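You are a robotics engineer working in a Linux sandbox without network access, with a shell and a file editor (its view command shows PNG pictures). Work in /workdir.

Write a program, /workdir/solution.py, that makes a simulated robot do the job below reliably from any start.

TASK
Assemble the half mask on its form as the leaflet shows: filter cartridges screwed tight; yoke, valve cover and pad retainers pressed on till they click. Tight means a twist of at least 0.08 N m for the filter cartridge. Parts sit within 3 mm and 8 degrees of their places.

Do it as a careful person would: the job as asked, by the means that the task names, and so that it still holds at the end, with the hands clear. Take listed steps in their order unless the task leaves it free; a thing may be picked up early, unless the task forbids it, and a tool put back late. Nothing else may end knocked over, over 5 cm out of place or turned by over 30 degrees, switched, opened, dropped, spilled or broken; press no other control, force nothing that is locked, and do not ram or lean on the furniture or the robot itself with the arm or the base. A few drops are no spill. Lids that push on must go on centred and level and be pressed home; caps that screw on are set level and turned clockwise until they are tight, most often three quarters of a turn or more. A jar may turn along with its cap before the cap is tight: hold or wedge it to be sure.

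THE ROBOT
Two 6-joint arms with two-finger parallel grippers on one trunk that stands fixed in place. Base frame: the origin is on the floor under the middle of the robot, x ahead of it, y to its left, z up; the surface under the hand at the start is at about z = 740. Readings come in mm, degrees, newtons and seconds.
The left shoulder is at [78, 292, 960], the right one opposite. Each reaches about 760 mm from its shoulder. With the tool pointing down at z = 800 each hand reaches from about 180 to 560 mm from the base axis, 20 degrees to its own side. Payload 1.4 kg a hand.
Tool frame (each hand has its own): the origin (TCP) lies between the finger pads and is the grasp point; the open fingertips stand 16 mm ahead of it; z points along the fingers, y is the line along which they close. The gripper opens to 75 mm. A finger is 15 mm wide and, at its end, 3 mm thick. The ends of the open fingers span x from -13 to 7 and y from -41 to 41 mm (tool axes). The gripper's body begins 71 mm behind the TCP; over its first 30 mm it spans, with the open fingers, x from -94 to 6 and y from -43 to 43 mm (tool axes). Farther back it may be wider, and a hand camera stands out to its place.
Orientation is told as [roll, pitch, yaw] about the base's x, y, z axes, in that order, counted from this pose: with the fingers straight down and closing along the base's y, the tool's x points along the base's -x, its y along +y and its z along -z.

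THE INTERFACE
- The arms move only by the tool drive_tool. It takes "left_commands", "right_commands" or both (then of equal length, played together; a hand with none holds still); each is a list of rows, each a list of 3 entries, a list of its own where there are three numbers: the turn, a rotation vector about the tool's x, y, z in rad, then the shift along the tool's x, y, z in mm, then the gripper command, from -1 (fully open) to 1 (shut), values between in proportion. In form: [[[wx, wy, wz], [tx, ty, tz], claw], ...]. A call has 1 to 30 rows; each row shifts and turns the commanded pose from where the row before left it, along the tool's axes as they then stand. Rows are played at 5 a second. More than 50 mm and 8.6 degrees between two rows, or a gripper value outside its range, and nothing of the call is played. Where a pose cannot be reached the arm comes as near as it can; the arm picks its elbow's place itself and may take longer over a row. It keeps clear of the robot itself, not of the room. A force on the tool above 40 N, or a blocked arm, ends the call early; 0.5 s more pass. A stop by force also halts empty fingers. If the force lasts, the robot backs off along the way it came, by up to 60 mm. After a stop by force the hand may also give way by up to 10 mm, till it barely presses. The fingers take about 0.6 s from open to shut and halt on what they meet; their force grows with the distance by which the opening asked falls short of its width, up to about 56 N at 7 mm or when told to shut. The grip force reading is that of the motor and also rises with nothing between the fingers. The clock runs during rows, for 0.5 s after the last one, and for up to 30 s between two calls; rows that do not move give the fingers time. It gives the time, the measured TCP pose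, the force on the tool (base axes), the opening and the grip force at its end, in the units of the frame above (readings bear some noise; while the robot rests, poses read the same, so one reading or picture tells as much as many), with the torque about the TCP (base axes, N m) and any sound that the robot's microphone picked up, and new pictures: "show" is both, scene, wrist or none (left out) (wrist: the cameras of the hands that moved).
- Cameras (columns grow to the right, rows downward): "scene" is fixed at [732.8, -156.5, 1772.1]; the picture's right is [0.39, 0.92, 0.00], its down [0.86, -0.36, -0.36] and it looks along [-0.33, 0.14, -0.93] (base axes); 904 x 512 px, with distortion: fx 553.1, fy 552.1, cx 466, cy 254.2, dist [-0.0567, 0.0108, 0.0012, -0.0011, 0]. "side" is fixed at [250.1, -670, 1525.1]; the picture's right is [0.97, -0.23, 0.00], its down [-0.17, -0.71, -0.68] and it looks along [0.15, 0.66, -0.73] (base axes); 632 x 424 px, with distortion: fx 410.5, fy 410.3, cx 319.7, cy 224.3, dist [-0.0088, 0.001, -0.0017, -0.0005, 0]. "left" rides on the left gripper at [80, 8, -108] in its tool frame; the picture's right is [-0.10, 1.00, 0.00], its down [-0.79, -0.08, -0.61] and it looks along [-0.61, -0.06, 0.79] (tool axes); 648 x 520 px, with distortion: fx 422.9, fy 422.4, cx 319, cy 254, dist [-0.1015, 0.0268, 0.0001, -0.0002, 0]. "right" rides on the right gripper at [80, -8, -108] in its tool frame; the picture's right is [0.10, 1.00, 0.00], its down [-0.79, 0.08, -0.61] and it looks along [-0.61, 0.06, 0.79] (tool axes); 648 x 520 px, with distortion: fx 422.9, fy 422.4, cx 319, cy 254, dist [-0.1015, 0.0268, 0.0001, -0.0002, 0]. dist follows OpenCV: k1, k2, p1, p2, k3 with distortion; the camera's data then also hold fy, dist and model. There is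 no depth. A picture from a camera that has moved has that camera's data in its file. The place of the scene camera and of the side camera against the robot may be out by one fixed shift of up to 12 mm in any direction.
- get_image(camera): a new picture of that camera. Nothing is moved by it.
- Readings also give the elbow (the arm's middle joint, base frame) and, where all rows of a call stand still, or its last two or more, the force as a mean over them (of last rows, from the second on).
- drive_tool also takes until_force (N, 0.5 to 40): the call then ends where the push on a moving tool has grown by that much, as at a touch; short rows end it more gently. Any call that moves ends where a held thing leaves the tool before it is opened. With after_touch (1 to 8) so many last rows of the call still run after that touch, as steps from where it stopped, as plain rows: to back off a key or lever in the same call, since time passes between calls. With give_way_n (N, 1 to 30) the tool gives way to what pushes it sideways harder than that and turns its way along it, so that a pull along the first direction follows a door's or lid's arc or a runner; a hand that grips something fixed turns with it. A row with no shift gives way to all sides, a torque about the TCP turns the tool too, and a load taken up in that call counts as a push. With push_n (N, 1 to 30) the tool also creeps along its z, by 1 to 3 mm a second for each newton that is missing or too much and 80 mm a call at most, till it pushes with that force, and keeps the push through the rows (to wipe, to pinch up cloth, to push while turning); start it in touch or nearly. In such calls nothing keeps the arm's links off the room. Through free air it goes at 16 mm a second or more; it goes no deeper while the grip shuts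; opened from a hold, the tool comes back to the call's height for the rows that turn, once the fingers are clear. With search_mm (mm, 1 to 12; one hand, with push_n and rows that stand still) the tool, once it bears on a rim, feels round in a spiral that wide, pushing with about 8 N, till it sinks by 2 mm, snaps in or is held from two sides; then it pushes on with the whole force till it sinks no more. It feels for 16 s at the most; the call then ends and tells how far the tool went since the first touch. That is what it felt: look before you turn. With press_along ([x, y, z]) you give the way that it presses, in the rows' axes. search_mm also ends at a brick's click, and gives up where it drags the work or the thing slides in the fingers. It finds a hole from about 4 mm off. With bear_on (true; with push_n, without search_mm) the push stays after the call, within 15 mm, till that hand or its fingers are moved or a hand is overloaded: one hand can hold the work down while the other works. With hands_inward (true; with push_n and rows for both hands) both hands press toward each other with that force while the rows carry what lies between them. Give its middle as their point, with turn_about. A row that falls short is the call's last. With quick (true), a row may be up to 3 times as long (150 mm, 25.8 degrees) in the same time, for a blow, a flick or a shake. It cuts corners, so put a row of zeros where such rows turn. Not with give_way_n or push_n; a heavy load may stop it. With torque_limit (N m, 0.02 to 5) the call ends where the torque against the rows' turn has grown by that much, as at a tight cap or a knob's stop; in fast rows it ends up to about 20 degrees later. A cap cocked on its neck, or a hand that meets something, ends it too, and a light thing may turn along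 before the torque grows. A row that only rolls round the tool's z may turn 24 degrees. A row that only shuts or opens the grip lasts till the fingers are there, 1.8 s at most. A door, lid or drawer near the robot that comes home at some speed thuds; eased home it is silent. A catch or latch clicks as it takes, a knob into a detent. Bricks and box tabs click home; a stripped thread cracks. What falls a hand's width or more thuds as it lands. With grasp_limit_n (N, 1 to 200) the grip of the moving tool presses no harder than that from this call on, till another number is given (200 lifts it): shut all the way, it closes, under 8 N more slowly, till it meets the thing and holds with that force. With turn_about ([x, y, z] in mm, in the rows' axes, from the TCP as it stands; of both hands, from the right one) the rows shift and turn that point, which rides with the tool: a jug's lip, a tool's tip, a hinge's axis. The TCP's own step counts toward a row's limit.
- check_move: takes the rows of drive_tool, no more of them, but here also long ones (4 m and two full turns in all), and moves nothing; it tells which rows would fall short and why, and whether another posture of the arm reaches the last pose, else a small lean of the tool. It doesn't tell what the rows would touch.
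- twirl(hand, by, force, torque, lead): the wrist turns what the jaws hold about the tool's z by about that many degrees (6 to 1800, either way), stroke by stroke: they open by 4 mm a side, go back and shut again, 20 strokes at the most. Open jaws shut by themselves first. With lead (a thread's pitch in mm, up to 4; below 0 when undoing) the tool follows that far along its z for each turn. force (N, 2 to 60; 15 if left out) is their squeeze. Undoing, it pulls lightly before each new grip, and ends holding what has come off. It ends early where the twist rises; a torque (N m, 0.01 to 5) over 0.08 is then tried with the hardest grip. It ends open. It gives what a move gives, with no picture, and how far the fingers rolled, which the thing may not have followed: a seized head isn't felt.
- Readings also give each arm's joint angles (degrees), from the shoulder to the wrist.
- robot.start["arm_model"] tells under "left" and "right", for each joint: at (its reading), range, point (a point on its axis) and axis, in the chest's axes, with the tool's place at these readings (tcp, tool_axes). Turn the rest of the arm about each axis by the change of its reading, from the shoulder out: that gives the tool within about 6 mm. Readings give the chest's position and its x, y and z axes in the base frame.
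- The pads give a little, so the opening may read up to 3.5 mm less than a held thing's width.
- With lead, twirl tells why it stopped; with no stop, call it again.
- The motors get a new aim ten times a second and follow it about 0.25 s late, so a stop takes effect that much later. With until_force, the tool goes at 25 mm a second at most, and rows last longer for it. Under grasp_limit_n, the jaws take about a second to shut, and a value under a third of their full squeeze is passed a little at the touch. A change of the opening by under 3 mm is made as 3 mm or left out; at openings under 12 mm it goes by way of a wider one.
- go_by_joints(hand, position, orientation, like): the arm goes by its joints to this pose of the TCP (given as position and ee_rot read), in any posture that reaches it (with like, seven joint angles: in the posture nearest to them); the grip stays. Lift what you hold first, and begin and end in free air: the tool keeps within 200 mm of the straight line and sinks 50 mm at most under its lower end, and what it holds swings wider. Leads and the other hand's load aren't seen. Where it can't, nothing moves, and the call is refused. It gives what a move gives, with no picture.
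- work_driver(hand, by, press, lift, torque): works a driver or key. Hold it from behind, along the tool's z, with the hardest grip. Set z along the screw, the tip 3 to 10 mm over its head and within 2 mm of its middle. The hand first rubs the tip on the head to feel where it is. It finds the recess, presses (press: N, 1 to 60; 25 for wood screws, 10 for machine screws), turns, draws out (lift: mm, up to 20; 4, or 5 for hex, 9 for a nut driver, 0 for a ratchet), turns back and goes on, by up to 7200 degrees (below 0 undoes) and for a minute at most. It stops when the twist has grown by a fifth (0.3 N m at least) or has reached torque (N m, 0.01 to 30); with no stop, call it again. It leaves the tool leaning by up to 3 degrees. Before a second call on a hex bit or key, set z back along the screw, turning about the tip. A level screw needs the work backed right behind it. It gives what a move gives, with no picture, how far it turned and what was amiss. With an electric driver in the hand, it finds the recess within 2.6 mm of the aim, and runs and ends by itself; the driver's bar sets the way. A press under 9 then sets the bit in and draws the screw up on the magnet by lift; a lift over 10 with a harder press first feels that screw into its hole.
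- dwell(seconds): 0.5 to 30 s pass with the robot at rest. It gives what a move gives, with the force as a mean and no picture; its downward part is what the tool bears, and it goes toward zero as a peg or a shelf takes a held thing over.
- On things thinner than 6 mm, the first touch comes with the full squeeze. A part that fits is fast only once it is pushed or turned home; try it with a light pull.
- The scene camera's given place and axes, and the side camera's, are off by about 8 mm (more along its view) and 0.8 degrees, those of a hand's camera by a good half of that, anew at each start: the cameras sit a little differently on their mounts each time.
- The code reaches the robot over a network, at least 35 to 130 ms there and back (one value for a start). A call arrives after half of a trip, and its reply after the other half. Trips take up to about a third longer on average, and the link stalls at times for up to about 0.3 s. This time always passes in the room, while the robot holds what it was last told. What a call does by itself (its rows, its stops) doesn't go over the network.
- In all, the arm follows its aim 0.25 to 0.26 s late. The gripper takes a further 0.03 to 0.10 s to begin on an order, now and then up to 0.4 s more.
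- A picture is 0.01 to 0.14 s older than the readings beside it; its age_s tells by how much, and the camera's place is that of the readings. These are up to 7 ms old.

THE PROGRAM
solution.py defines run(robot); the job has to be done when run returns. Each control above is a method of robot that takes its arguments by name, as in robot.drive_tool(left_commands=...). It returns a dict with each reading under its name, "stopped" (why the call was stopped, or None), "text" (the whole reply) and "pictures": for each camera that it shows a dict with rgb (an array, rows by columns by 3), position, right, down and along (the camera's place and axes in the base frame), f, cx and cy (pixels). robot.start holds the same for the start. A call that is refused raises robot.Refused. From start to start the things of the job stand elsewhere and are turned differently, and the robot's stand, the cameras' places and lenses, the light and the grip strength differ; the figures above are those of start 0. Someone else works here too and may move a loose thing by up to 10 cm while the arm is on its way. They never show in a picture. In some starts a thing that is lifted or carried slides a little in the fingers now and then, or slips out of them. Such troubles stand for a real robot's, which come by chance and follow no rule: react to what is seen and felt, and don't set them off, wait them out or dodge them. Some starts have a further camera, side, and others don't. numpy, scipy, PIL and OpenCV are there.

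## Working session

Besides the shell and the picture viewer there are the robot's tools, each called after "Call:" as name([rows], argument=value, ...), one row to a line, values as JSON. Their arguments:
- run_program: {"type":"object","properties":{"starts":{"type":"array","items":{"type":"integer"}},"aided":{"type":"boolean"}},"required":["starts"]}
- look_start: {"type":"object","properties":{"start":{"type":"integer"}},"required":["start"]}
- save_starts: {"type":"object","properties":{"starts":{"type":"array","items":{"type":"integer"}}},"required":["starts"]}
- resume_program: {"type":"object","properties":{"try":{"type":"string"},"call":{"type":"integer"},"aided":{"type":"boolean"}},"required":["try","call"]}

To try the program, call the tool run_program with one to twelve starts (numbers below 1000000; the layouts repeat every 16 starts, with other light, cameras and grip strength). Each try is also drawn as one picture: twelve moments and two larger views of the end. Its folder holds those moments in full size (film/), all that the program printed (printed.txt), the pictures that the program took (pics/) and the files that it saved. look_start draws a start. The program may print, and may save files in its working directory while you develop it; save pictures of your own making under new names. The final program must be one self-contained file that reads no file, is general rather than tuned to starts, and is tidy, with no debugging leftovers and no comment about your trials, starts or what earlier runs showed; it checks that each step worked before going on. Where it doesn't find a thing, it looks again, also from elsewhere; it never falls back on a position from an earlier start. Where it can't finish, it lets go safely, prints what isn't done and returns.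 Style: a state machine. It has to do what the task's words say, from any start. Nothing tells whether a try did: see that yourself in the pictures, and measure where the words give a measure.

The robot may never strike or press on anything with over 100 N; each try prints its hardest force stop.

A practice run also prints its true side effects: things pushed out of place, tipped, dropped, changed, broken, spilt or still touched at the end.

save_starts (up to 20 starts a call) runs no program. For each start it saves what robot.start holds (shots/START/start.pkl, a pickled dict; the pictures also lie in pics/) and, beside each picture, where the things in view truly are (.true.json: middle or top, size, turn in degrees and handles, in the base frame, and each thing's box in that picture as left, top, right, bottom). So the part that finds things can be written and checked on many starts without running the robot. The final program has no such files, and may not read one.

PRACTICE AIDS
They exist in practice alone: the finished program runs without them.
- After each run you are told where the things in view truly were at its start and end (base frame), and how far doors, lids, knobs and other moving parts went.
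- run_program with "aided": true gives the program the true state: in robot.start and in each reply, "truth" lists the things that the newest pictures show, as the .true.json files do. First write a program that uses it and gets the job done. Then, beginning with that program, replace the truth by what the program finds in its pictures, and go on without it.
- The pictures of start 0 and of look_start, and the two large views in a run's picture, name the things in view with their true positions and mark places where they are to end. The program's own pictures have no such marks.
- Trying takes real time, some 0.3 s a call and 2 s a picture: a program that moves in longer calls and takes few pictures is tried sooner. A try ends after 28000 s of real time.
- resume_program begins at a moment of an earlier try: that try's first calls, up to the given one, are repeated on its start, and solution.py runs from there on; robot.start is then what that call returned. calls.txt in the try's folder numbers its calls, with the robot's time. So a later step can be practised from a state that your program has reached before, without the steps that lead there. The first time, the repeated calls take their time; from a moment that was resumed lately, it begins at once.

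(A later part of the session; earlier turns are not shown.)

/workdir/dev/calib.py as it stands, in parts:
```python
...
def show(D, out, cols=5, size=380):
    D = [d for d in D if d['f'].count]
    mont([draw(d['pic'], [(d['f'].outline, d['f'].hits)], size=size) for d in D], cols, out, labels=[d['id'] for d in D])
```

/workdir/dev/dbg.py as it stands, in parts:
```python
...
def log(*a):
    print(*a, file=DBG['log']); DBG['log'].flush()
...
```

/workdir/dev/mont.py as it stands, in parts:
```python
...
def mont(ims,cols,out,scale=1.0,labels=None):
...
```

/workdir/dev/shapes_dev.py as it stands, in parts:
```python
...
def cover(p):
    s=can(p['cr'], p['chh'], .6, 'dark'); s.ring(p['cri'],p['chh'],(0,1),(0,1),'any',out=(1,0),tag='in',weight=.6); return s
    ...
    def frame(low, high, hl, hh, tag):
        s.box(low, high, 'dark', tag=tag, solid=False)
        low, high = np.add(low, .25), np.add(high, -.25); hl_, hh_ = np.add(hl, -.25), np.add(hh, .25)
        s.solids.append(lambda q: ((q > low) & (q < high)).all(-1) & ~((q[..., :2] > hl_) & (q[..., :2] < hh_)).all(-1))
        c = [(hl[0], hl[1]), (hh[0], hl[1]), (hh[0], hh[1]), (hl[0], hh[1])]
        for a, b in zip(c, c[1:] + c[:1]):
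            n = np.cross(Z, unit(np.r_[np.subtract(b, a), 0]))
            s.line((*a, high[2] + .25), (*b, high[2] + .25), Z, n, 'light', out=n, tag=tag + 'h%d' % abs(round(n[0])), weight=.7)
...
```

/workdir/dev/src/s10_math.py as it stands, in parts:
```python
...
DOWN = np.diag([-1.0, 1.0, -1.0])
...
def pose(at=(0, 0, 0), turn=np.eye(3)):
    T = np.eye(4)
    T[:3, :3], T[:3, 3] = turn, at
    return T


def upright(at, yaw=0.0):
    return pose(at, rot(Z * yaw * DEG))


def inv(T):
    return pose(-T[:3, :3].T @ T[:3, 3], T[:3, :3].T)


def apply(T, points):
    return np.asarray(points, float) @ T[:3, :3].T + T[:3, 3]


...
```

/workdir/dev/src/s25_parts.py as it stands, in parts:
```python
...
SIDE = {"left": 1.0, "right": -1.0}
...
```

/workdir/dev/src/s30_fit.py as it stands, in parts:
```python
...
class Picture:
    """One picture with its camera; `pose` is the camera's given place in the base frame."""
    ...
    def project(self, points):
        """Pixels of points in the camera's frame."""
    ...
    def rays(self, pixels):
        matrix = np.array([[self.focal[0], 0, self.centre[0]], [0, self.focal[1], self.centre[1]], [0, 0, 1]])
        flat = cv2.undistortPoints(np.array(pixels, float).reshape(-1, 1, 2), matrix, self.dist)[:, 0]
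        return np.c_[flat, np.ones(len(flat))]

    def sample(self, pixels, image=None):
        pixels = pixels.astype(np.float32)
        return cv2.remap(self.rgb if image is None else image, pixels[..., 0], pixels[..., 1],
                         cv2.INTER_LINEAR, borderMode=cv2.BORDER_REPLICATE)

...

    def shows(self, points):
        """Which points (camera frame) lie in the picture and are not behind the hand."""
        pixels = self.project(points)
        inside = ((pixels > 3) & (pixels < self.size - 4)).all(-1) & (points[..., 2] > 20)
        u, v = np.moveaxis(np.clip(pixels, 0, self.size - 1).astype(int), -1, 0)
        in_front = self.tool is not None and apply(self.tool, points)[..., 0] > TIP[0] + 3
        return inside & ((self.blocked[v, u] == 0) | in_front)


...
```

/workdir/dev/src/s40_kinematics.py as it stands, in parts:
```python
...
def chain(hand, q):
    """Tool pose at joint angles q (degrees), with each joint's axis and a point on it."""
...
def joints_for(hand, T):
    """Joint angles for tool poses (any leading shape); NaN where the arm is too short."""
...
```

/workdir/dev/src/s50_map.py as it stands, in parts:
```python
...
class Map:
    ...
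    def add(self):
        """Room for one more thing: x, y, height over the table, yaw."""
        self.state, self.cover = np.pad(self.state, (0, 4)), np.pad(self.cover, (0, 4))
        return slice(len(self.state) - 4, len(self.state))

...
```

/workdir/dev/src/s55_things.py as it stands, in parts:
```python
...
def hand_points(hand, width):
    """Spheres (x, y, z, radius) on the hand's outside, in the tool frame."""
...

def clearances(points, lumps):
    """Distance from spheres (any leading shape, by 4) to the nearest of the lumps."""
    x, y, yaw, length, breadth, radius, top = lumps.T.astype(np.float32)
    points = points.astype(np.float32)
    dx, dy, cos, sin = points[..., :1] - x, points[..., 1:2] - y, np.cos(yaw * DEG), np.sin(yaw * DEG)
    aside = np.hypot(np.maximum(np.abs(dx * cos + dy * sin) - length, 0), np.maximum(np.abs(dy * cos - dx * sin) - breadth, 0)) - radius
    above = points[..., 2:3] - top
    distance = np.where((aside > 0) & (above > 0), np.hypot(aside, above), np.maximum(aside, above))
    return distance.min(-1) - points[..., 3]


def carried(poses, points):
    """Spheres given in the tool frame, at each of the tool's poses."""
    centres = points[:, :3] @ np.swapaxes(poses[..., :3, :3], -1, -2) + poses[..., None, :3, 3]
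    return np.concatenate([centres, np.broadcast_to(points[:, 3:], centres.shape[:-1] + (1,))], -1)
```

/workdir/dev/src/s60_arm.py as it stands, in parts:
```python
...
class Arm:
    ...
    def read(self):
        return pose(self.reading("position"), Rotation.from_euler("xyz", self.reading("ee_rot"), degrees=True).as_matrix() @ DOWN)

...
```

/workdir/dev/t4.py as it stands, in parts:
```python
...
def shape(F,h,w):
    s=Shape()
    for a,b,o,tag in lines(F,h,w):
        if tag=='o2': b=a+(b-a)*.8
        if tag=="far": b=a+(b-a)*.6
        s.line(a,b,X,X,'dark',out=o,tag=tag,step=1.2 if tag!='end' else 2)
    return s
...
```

```bash
cd /workdir/dev; cat mont.py; cat > d1.py <<'E'
import glob,pickle,json,sys
for f in sorted(glob.glob('src/s*.py')): exec(open(f).read())
from mont import mont
def load(s):
    d=pickle.load(open('/workdir/shots/%d/start.pkl'%s,'rb')); T={}
    for f in glob.glob('/workdir/shots/%d/pics/*.true.json'%s):
        for t in json.load(open(f))['things']: T[(t['name'],tuple(t['centre']))]=t
    return d,list(T.values())
def rect(p,h=740,step=2):
    x,y=np.meshgrid(np.arange(900,150,-step),np.arange(600,-750,-step),indexing='ij')
    P=apply(inv(p.pose),np.stack([x,y,0*x+h],-1)); im=p.sample(p.project(P)); im[~p.shows(P)]=0; return im
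if __name__=='__main__':
    ims=[]
    for s in map(int,sys.argv[2:]):
        d,T=load(s)
        if sys.argv[1] in d['pictures']: ims.append(rect(Picture(d['pictures'][sys.argv[1]])).astype(np.uint8))
    mont(ims,2,'/tmp/v.png',1.0,sys.argv[2:])
E
python - <<'E'
import sys; sys.argv=['']
exec(open('d1.py').read().split("if __name__")[0])
import collections
S=collections.defaultdict(set)
for s in range(36):
    d,T=load(s)
    for t in T: S[t['name']].add(tuple(t['size']))
    if s in (0,16,32,1,17,33): print(s,sorted((t['name'][:6],t['centre'][:2],t['yaw']) for t in T)[:5], list(d['pictures']))
print(dict(S))
E
python d1.py scene 1 3 4 8 11 14 17 29
```

```text
import sys,pickle,glob,cv2,numpy as np
def mont(ims,cols,out,scale=1.0,labels=None):
    ims=[cv2.resize(i,None,fx=scale,fy=scale,interpolation=cv2.INTER_CUBIC if scale>1 else cv2.INTER_AREA) if scale!=1 else i.copy() for i in ims]
    H=max(i.shape[0] for i in ims);W=max(i.shape[1] for i in ims)
    rows=(len(ims)+cols-1)//cols
    M=np.zeros((rows*H,cols*W,3),np.uint8)
    for k,i in enumerate(ims):
        i=np.ascontiguousarray(i)
        if labels is not None: cv2.putText(i,str(labels[k]),(4,16),0,.55,(255,255,0),2)
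        M[k//cols*H:k//cols*H+i.shape[0],k%cols*W:k%cols*W+i.shape[1]]=i
    cv2.imwrite(out,M[:,:,::-1])
def snaps(d):
    return [pickle.load(open(f,'rb')) for f in sorted(glob.glob(d+'/**/snap_*.pkl',recursive=True))]
0 [('dust p', [479.0, -238.0], -161.0), ('dust p', [655.0, -242.0], -25.0), ('filter', [302.0, 35.0], 129.0), ('filter', [318.0, -79.0], 15.0), ('inlet ', [447.0, 154.0], 134.0)] ['scene', 'right', 'left', 'side']
1 [('dust p', [270.0, -260.0], -14.0), ('dust p', [560.0, -311.0], -152.0), ('filter', [359.0, -166.0], -68.0), ('filter', [457.0, -241.0], -162.0), ('inlet ', [543.0, 38.0], -155.0)] ['scene', 'right', 'left', 'side']
16 [('dust p', [479.0, -238.0], -161.0), ('dust p', [655.0, -242.0], -26.0), ('filter', [302.0, 35.0], 129.0), ('filter', [317.0, -79.0], 15.0), ('inlet ', [447.0, 154.0], 134.0)] ['scene', 'right', 'left', 'side']
17 [('dust p', [270.0, -260.0], -14.0), ('dust p', [560.0, -311.0], -152.0), ('filter', [359.0, -166.0], -68.0), ('filter', [457.0, -241.0], -162.0), ('inlet ', [543.0, 38.0], -155.0)] ['scene', 'right', 'left', 'side']
32 [('dust p', [479.0, -238.0], -161.0), ('dust p', [655.0, -242.0], -25.0), ('filter', [302.0, 35.0], 129.0), ('filter', [318.0, -79.0], 15.0), ('inlet ', [447.0, 154.0], 134.0)] ['scene', 'right', 'left', 'side']
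33 [('dust p', [270.0, -260.0], -14.0), ('dust p', [560.0, -311.0], -152.0), ('filter', [359.0, -166.0], -68.0), ('filter', [457.0, -241.0], -162.0), ('inlet ', [543.0, 38.0], -155.0)] ['scene', 'right', 'left', 'side']
{'mask facepiece': {(118.0, 133.0, 67.0)}, 'inlet valve': {(21.0, 21.0, 16.0)}, 'outlet valve': {(21.0, 21.0, 16.0)}, 'dust pad': {(44.0, 44.0, 10.0)}, 'valve cover': {(38.0, 38.0, 25.0)}, 'strap yoke': {(92.0, 20.0, 12.0)}, 'filter cartridge': {(58.0, 58.0, 36.0)}, 'pad retainer': {(59.0, 59.0, 14.0)}, 'yellow wedge': {(81.0, 73.0, 26.0)}, 'red wedge': {(81.0, 73.0, 26.0)}, 'purple wedge': {(81.0, 73.0, 26.0)}}
```

View /tmp/v.png

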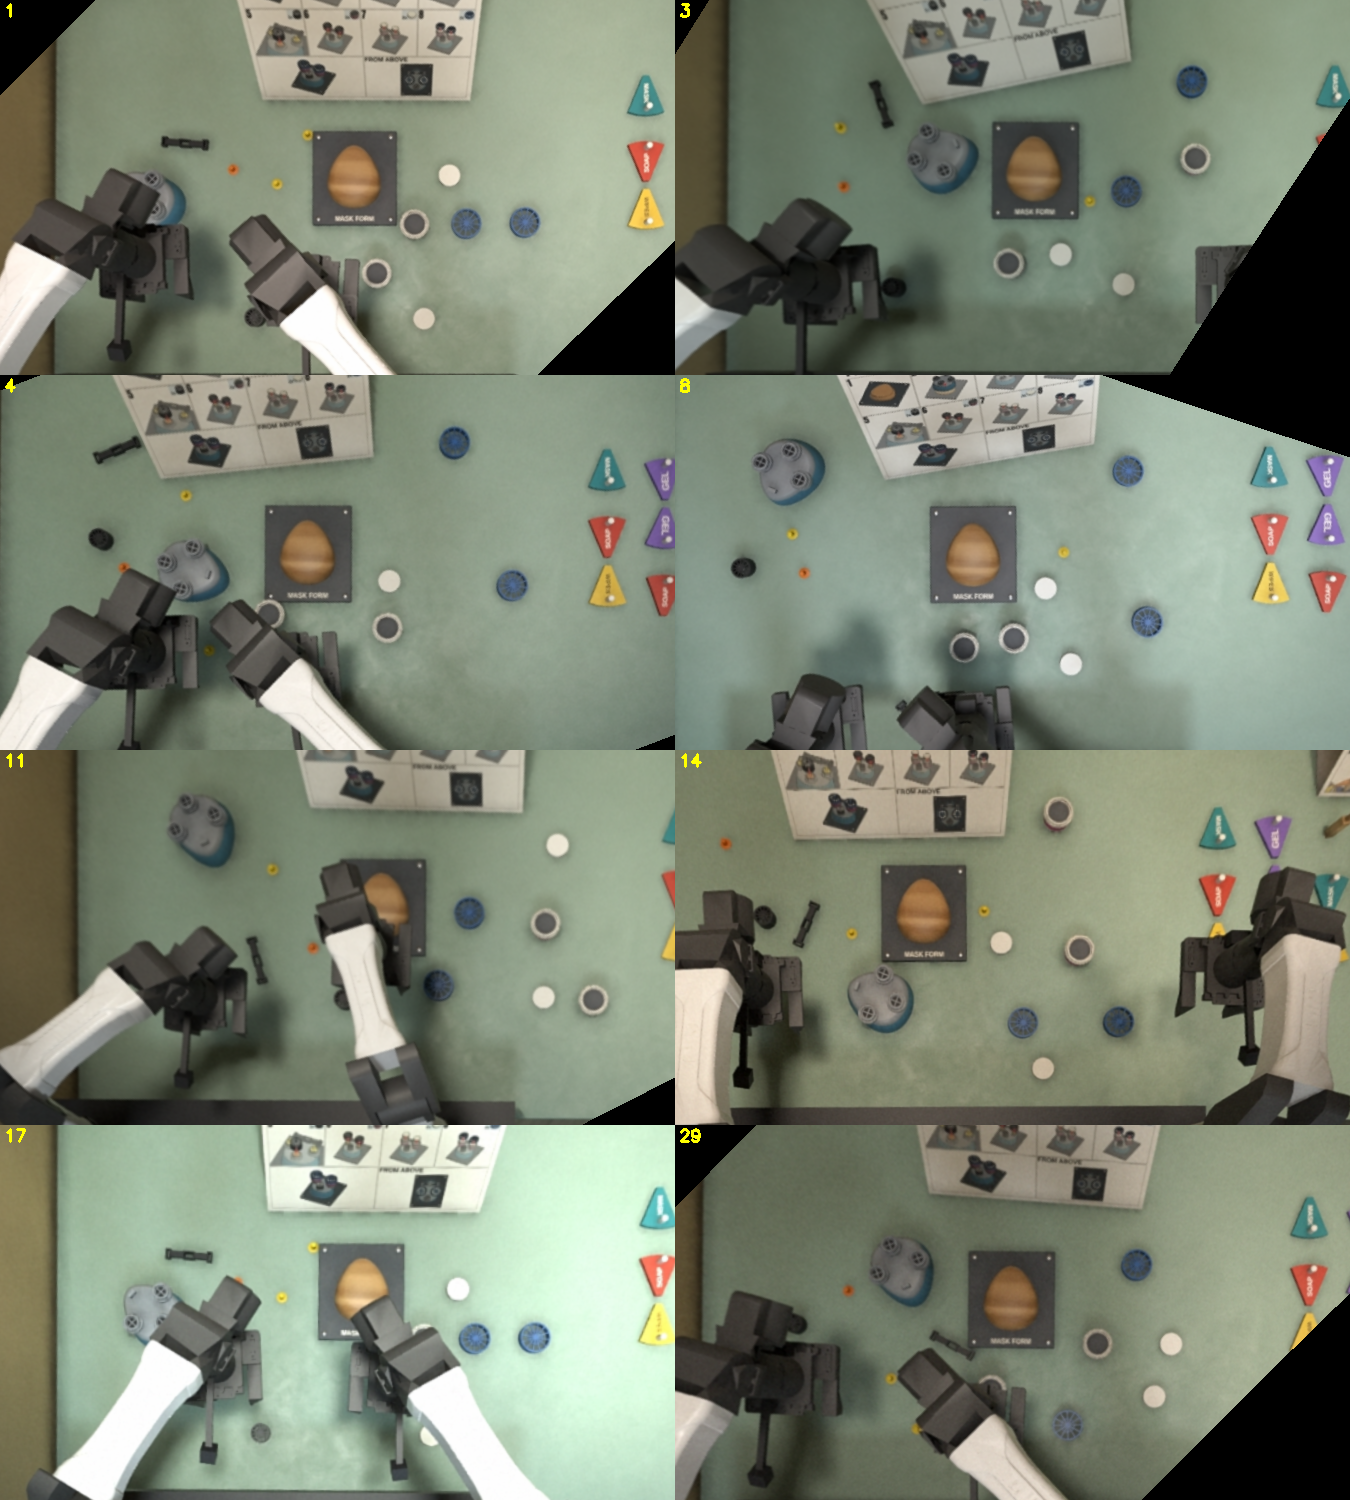

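```bash
cd /workdir/dev; python - <<'E'
import sys; sys.argv=['']
exec(open('d1.py').read().split("if __name__")[0])
np.set_printoptions(suppress=True,precision=0,linewidth=200)
for s in range(36):
    d,T=load(s); P=d['pictures']; p=Picture(P['scene'])
    miss=[(t['name'][:6],t['centre'][:2]) for t in T if 'wedge' not in t['name'] and not p.shows(apply(inv(p.pose),[t['centre']]))[0]]
    print(s,p.pose[:3,3],p.size,int(p.focal[0]),'side' in P and np.array(P['side']['position']),len([t for t in T if 'wedge' not in t['name']]),miss,np.array(d['left_position']),np.array(d['right_position']))
E
```

```text
0 [ 733. -156. 1772.] [904 512] 553 [ 250. -670. 1525.] 12 [] [ 282.  180. 1033.] [266. -62. 971.]
1 [ 237. -212. 1844.] [904 512] 525 [  96. -837. 1377.] 12 [] [298. 149. 995.] [ 255.  -95. 1024.]
2 [ 133. -231. 1917.] [904 512] 610 [  99. -894. 1529.] 12 [] [319.  97. 972.] [ 303. -152. 1029.]
3 [ 253. -328. 1799.] [904 512] 536 [ 462. -843. 1458.] 12 [] [ 257.   92. 1001.] [ 265. -458. 1026.]
4 [ 292. -159. 1852.] [904 512] 523 [ 352. -821. 1448.] 12 [] [ 296.  157. 1002.] [270. -36. 971.]
5 [ 155. -225. 1790.] [904 512] 496 [ 822. -369. 1633.] 12 [] [325. 358. 971.] [ 304. -384.  964.]
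6 [ 682.  -18. 1761.] [904 512] 542 [-123. -899. 1708.] 12 [] [300. 146. 972.] [ 303. -136.  971.]
7 [ 232. -318. 1874.] [904 512] 507 [ 760. -937. 1457.] 12 [] [264.  70. 972.] [ 334. -211.  971.]
8 [ 591.  -66. 1882.] [904 512] 547 [ 417. -685. 1576.] 12 [] [ 285.  177. 1009.] [270. -31. 971.]
9 [ 548.  265. 1775.] [904 512] 490 [ 164. -679. 1555.] 12 [] [302. 139. 972.] [ 312. -109.  971.]
10 [ -20.  -30. 2176.] [904 512] 669 [ -42. -754. 1420.] 12 [] [258. 468. 970.] [ 310. -126.  971.]
11 [  58. -408. 2189.] [904 512] 669 [ 841. -600. 1736.] 12 [] [266.  66. 972.] [ 340. -200.  971.]
12 [ 234.  182. 1882.] [904 512] 566 [  81. -747. 2023.] 12 [] [326. 225. 998.] [ 277. -439.  969.]
13 [ 677.  -40. 1757.] [904 512] 585 [  167. -1044.  1547.] 12 [] [316. 234. 971.] [ 266.  -62. 1012.]
14 [ 119.   52. 1846.] [904 512] 587 [ 700. -734. 1423.] 12 [] [281. 313. 971.] [ 308. -379.  968.]
15 [ 513.  -86. 1907.] [904 512] 531 [ -511. -2065.  1346.] 12 [] [ 300.  144. 1014.] [ 254. -474.  970.]
16 [ 540.   37. 1837.] [904 512] 542 [ 230. -568. 1619.] 12 [] [356. 262. 971.] [ 260.  -83. 1018.]
17 [ 239.  -12. 1855.] [904 512] 492 [ 131. -633. 1631.] 12 [] [315. 108. 972.] [ 302. -140.  971.]
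18 [  38. -116. 1894.] [904 512] 634 [ 718. -637. 1757.] 12 [] [318. 100. 972.] [ 259. -466. 1017.]
19 [ 251. -246. 1817.] [904 512] 554 [ 152.  366. 1674.] 12 [] [297. 152. 972.] [ 267. -461.  994.]
20 [ 654.   23. 1911.] [904 512] 642 [ 316. -716. 1568.] 12 [] [ 230.  497. 1011.] [320. -98. 971.]
21 [ 132.  -62. 1820.] [904 512] 512 [ 610. -493. 1649.] 12 [] [260. 297. 998.] [ 304. -384.  964.]
22 [ 247. -337. 1759.] [904 512] 513 [ -197. -1018.  1506.] 12 [] [310. 120. 972.] [ 254. -472.  968.]
23 [ 715. -137. 1870.] [904 512] 582 [ -156. -1042.  1737.] 12 [] [267.  56. 972.] [ 319. -233.  972.]
24 [ 215.  271. 1817.] [904 512] 510 [ 823. -767. 1921.] 12 [] [357. 219. 972.] [ 294. -408.  968.]
25 [ 317. -289. 1810.] [904 512] 498 [ 761. -914. 1843.] 12 [] [ 253.  102. 1025.] [316. -97. 971.]
26 [ 178. -308. 1852.] [904 512] 669 [  790. -1082.  1752.] 12 [] [345. 195. 972.] [ 268. -461.  970.]
27 [ 543. -259. 1911.] [904 512] 497 [ 283. -902. 1585.] 12 [] [269.  50. 994.] [ 313. -239.  996.]
28 [ 148. -326. 1845.] [904 512] 655 [ 669. -864. 1952.] 12 [] [ 289.  170. 1005.] [ 277. -439.  969.]
29 [ 300. -157. 1783.] [904 512] 531 [ 282. -771. 1350.] 12 [] [329. 219. 971.] [269. -42. 971.]
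30 [ 114.  271. 1818.] [904 512] 657 [ 579. -595. 1632.] 12 [] [296. 262. 971.] [ 306. -378.  967.]
31 [ 110.   42. 1813.] [904 512] 584 [ 812. -662. 1504.] 12 [] [ 269.  452. 1002.] [ 253. -473.  999.]
32 [ 626.   40. 1815.] [904 512] 573 [ 178. -536. 1628.] 12 [] [346. 188. 972.] [ 290. -423.  970.]
33 [ 222. -190. 1845.] [904 512] 558 [ 566. -701. 1582.] 12 [] [309. 125. 972.] [ 249. -110. 1021.]
34 [ 815.  145. 2221.] [904 512] 669 [  57. -813. 1601.] 12 [] [ 254.   96. 1010.] [ 314. -115.  971.]
35 [ 460. -253. 1831.] [904 512] 481 [ 261. -922. 1874.] 12 [] [309. 124. 972.] [ 315. -102.  971.]
```

```bash
cd /workdir/dev; cat > src/s65_search.py <<'E'


# ---------------------------------------------------------------- finding things by their colours

class Survey:
    """A picture of the table with its colours told against the table's own."""

    STEP = 3.0
    GRID = np.stack(np.meshgrid(np.arange(180, 860, STEP), np.arange(-760, 660, STEP), indexing="ij"), -1)

    def __init__(self, picture, camera, table):
        self.picture, self.camera, self.table = picture, camera, table
        logs = np.log(picture.rgb + 4)
        tone = np.dstack([logs[..., 0] - logs[..., 1], logs[..., 2] - logs[..., 1], logs.mean(-1)])
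        pixels, shown = self.flat(0)
        samples = picture.sample(pixels, tone)[shown & (np.abs(self.GRID[..., 1]) < 500)]
        usual = np.median(samples, 0)
        for width in (0.1, 0.06, 0.04):
            usual = np.average(samples, 0, np.exp(-0.5 * (((samples - usual) / (width, width, 12 * width)) ** 2).sum(-1)))
        blur, local = 55 * picture.focal[0] / (camera[2, 3] - table), usual
        for width in (0.06, 0.04):
            bare = np.exp(-0.5 * (((tone - local) / (width, width, 10 * width)) ** 2).sum(-1, keepdims=True)) * (picture.blocked == 0)[..., None]
            sums = cv2.blur(cv2.blur(np.dstack([bare * tone, bare]).astype(np.float32), (int(blur) * 2 + 1,) * 2), (int(blur) + 1,) * 2)
            local = (sums[..., :3] + 0.01 * usual) / (sums[..., 3:] + 0.01)
        self.tone = (tone - local).astype(np.float32)

    def flat(self, height):
        """The pixels of a level grid over the table, and which of them show."""
        seen = apply(inv(self.camera), np.dstack([self.GRID, np.full(self.GRID.shape[:2], self.table + height)]))
        return self.picture.project(seen), self.picture.shows(seen)
E
python - <<'E'
s=open('src/s30_fit.py').read()
s=s.replace('''    def shows(self, points):''','''    def mask_balls(self, balls):
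        """Mark what spheres (x, y, z, radius; base frame) cover."""
        seen = apply(inv(self.pose), balls[:, :3])
        for (u, v), (x, y, z), radius in zip(self.project(seen), seen, balls[:, 3]):
            if z > radius:
                cv2.circle(self.blocked, (int(u), int(v)), int(radius * self.focal[0] / z * np.sqrt(np.hypot(np.hypot(x, y), z) / z)), 1, -1)

    def shows(self, points):''')
open('src/s30_fit.py','w').write(s)
s=open('src/s55_things.py').read()
s=s.replace('''def clearances(points''','''def arm_balls(hand, q, width):
    """Spheres that cover a whole arm, in the base frame."""
    T, _, joints = chain(hand, q)
    links = [(*p, 50) for a, b in zip(joints[1:4], joints[2:5]) for p in np.linspace(a, b, 8)]
    return np.vstack([links, carried(T, hand_points(hand, width)) + (0, 0, 0, 20)])


def clearances(points''')
open('src/s55_things.py','w').write(s)
E
cat > d2.py <<'E'
import sys; exec(open('d1.py').read().split("if __name__")[0])
np.set_printoptions(suppress=True,precision=2,linewidth=200)
import collections
def pic(d,cam):
    p=Picture(d['pictures'][cam])
    for h in SIDE:
        T=pose(d[h+'_position'],Rotation.from_euler('xyz',d[h+'_ee_rot'],degrees=True).as_matrix()@DOWN); p.mask_balls(arm_balls(h,joints_for(h,T),75))
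    return p
def ring(r,z,n=12): a=np.arange(n)*2*np.pi/n; return np.c_[r*np.cos(a),r*np.sin(a),0*a+z]
S={'inlet valve':{'y':ring(4,4)},'outlet valve':{'o':ring(4,4)},'dust pad':{'top':ring(12,10)},'valve cover':{'top':ring(10,25)},'strap yoke':{'bar':np.c_[np.linspace(-35,35,12),np.zeros(12),np.full(12,10)]},
 'filter cartridge':{'core':ring(10,32),'rim':ring(25,34)},'pad retainer':{'top':np.vstack([ring(8,13),ring(20,13)]),'rim':ring(27,12)},'mask facepiece':{'top':np.vstack([ring(10,55),ring(25,54)])}}
if __name__=='__main__':
  out=collections.defaultdict(list)
  for s in range(36):
    d,T=load(s)
    for cam in ('scene','side'):
        p=pic(d,cam); sv=Survey(p,p.pose,740)
        for t in json.load(open('/workdir/shots/%d/pics/000_%s.true.json'%(s,cam)))['things']:
            if t['name'] not in S: continue
            b=t['box']; ray=p.pose[:3,:3]@p.rays([(b[0]+b[2])/2,(b[1]+b[3])/2])[0]; c=p.pose[:3,3]+ray*(t['centre'][2]-p.pose[2,3])/ray[2]
            if np.linalg.norm(c-t['centre'])>45: continue
            for k,P in S[t['name']].items():
                seen=apply(inv(p.pose)@upright((*c[:2],740),t['yaw']),P)
                if p.shows(seen).all(): out[t['name'],k,cam].append(np.median(p.sample(p.project(seen)[None],sv.tone)[0],0))
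  for k,v in sorted(out.items()): print(k,len(v),*np.percentile(v,[3,50,97],axis=0))
  ims=[]
  for s,cam in ((3,'scene'),(8,'scene'),(17,'scene'),(14,'side')):
    d,T=load(s); p=pic(d,cam); sv=Survey(p,p.pose,740); px,sh=sv.flat(0); t=p.sample(px,sv.tone)*sh[...,None]
    ims+=[(p.sample(px)*sh[...,None]).astype(np.uint8)[::-1,::-1],np.clip(128+t*(400,400,120),0,255).astype(np.uint8)[::-1,::-1]]
  mont(ims,2,'/tmp/v.png',1.4)
E
python d2.py
```

```text
Traceback (most recent call last):
  File "/workdir/dev/d2.py", line 20, in <module>
    b=t['box']; ray=p.pose[:3,:3]@p.rays([(b[0]+b[2])/2,(b[1]+b[3])/2])[0]; c=p.pose[:3,3]+ray*(t['centre'][2]-p.pose[2,3])/ray[2]
      ~^^^^^^^
KeyError: 'box'
```

View /tmp/v.png

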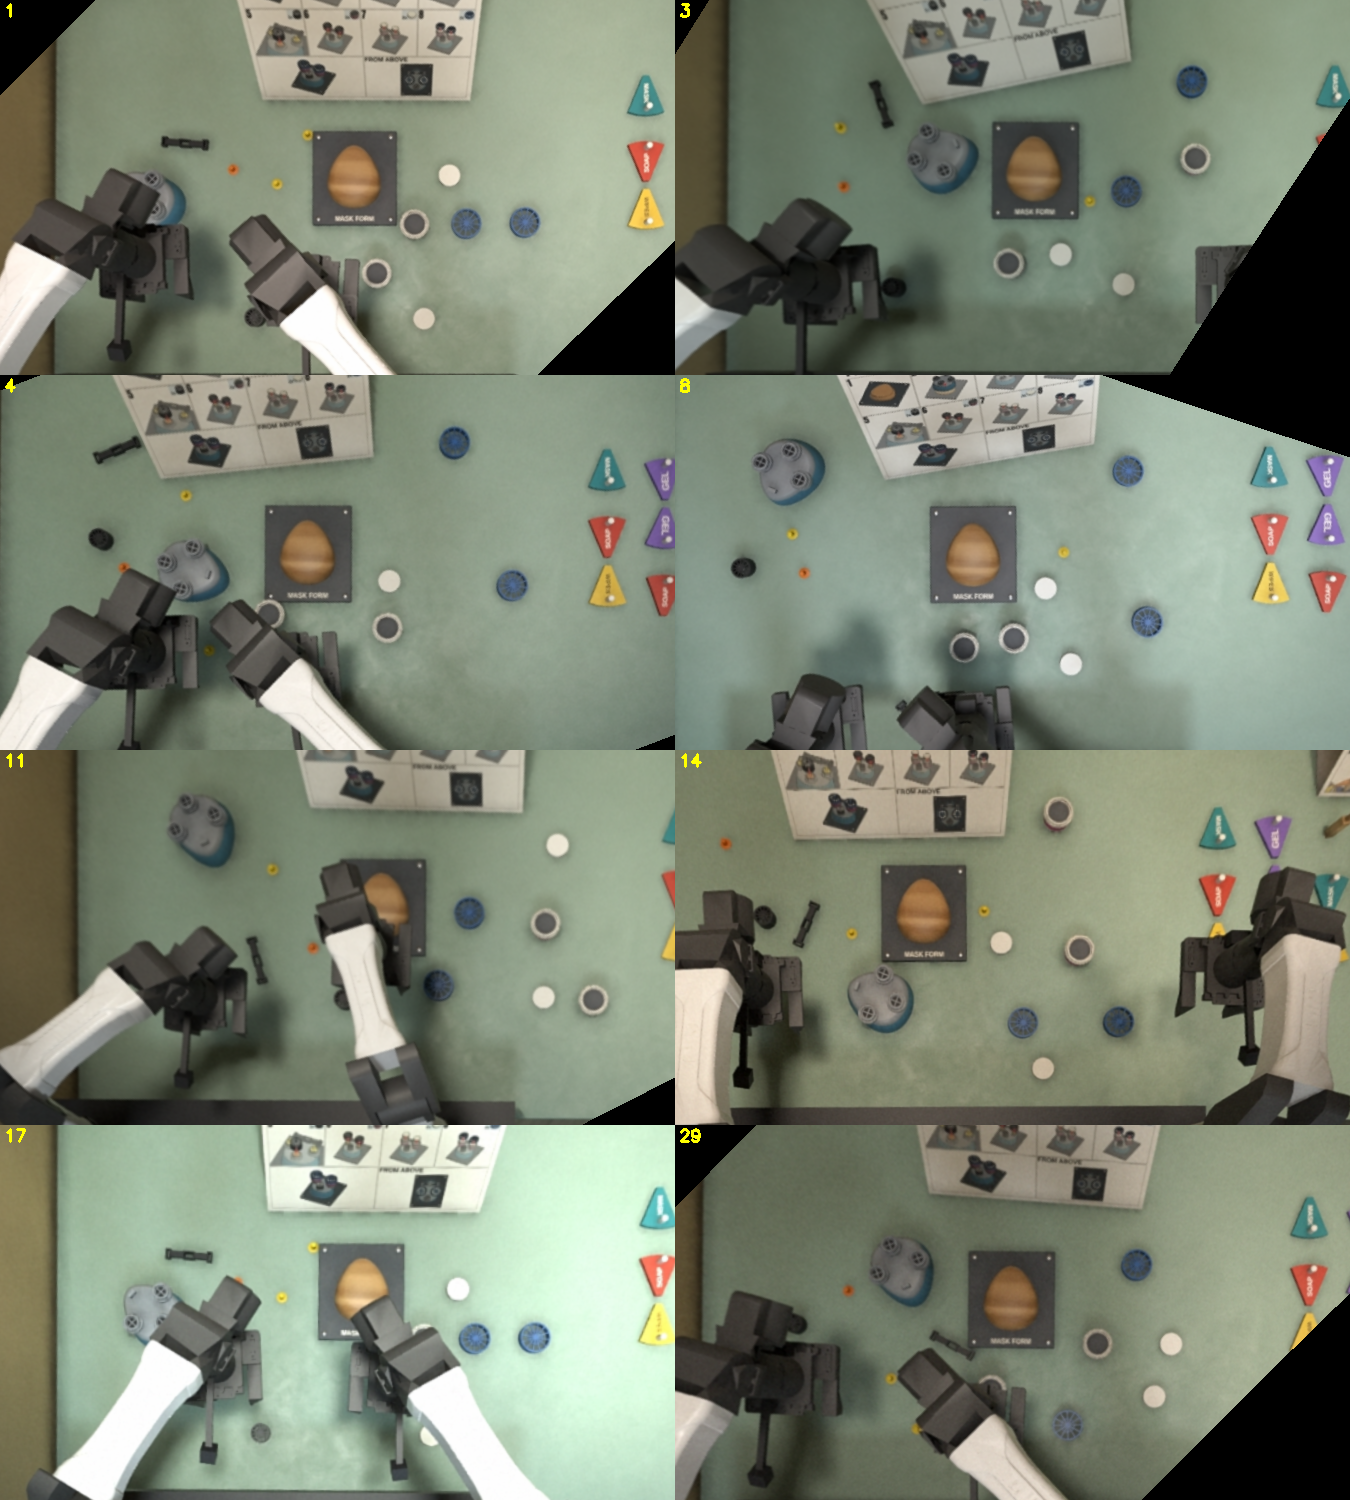

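```bash
cd /workdir/dev; sed -i "s/if t\['name'\] not in S: continue/if t['name'] not in S or 'box' not in t: continue/" d2.py; python d2.py
```

```text
('dust pad', 'top', 'scene') 68 [0.08 0.05 0.25] [0.12 0.07 0.39] [0.14 0.13 0.48]
('dust pad', 'top', 'side') 69 [0.1  0.06 0.31] [0.13 0.07 0.41] [0.15 0.11 0.5 ]
('filter cartridge', 'core', 'scene') 59 [ 0.08  0.1  -0.63] [ 0.1   0.12 -0.44] [ 0.11  0.15 -0.37]
('filter cartridge', 'core', 'side') 64 [ 0.08  0.1  -0.87] [ 0.1   0.12 -0.45] [ 0.12  0.17 -0.35]
('filter cartridge', 'rim', 'scene') 57 [0.1  0.03 0.01] [0.12 0.05 0.17] [0.13 0.06 0.29]
('filter cartridge', 'rim', 'side') 63 [ 0.09  0.02 -0.21] [0.12 0.04 0.13] [0.13 0.06 0.22]
('inlet valve', 'y', 'scene') 61 [ 0.23 -1.2  -0.49] [ 0.25 -0.97 -0.27] [ 0.27 -0.81 -0.13]
('inlet valve', 'y', 'side') 57 [ 0.2  -1.14 -0.72] [ 0.24 -0.88 -0.25] [ 0.26 -0.66 -0.06]
('mask facepiece', 'top', 'scene') 32 [ 0.09  0.11 -0.09] [0.1  0.13 0.03] [0.1  0.15 0.16]
('mask facepiece', 'top', 'side') 26 [ 0.08  0.13 -0.2 ] [ 0.1   0.14 -0.06] [0.11 0.16 0.1 ]
('outlet valve', 'o', 'scene') 33 [ 0.62 -0.72 -0.6 ] [ 0.68 -0.6  -0.39] [ 0.74 -0.43 -0.26]
('outlet valve', 'o', 'side') 29 [ 0.5  -0.8  -0.84] [ 0.64 -0.56 -0.4 ] [ 0.73 -0.36 -0.27]
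('pad retainer', 'rim', 'scene') 68 [-0.23  0.22 -0.68] [-0.14  0.34 -0.45] [-0.02  0.42 -0.19]
('pad retainer', 'rim', 'side') 68 [-0.34  0.25 -0.93] [-0.23  0.4  -0.69] [-0.04  0.5  -0.25]
('pad retainer', 'top', 'scene') 70 [-0.22  0.23 -0.64] [-0.11  0.33 -0.5 ] [-0.    0.43 -0.26]
('pad retainer', 'top', 'side') 69 [-0.31  0.23 -0.82] [-0.2   0.43 -0.62] [-0.01  0.53 -0.34]
('strap yoke', 'bar', 'scene') 31 [ 0.08  0.07 -1.06] [ 0.11  0.1  -0.87] [ 0.13  0.11 -0.49]
('strap yoke', 'bar', 'side') 26 [ 0.05  0.02 -1.3 ] [ 0.08  0.09 -1.11] [ 0.12  0.11 -0.93]
('valve cover', 'top', 'scene') 30 [ 0.08  0.06 -1.36] [ 0.1   0.09 -1.06] [ 0.14  0.11 -0.61]
('valve cover', 'top', 'side') 25 [ 0.07  0.04 -1.55] [ 0.11  0.09 -1.28] [ 0.13  0.12 -1.04]
```

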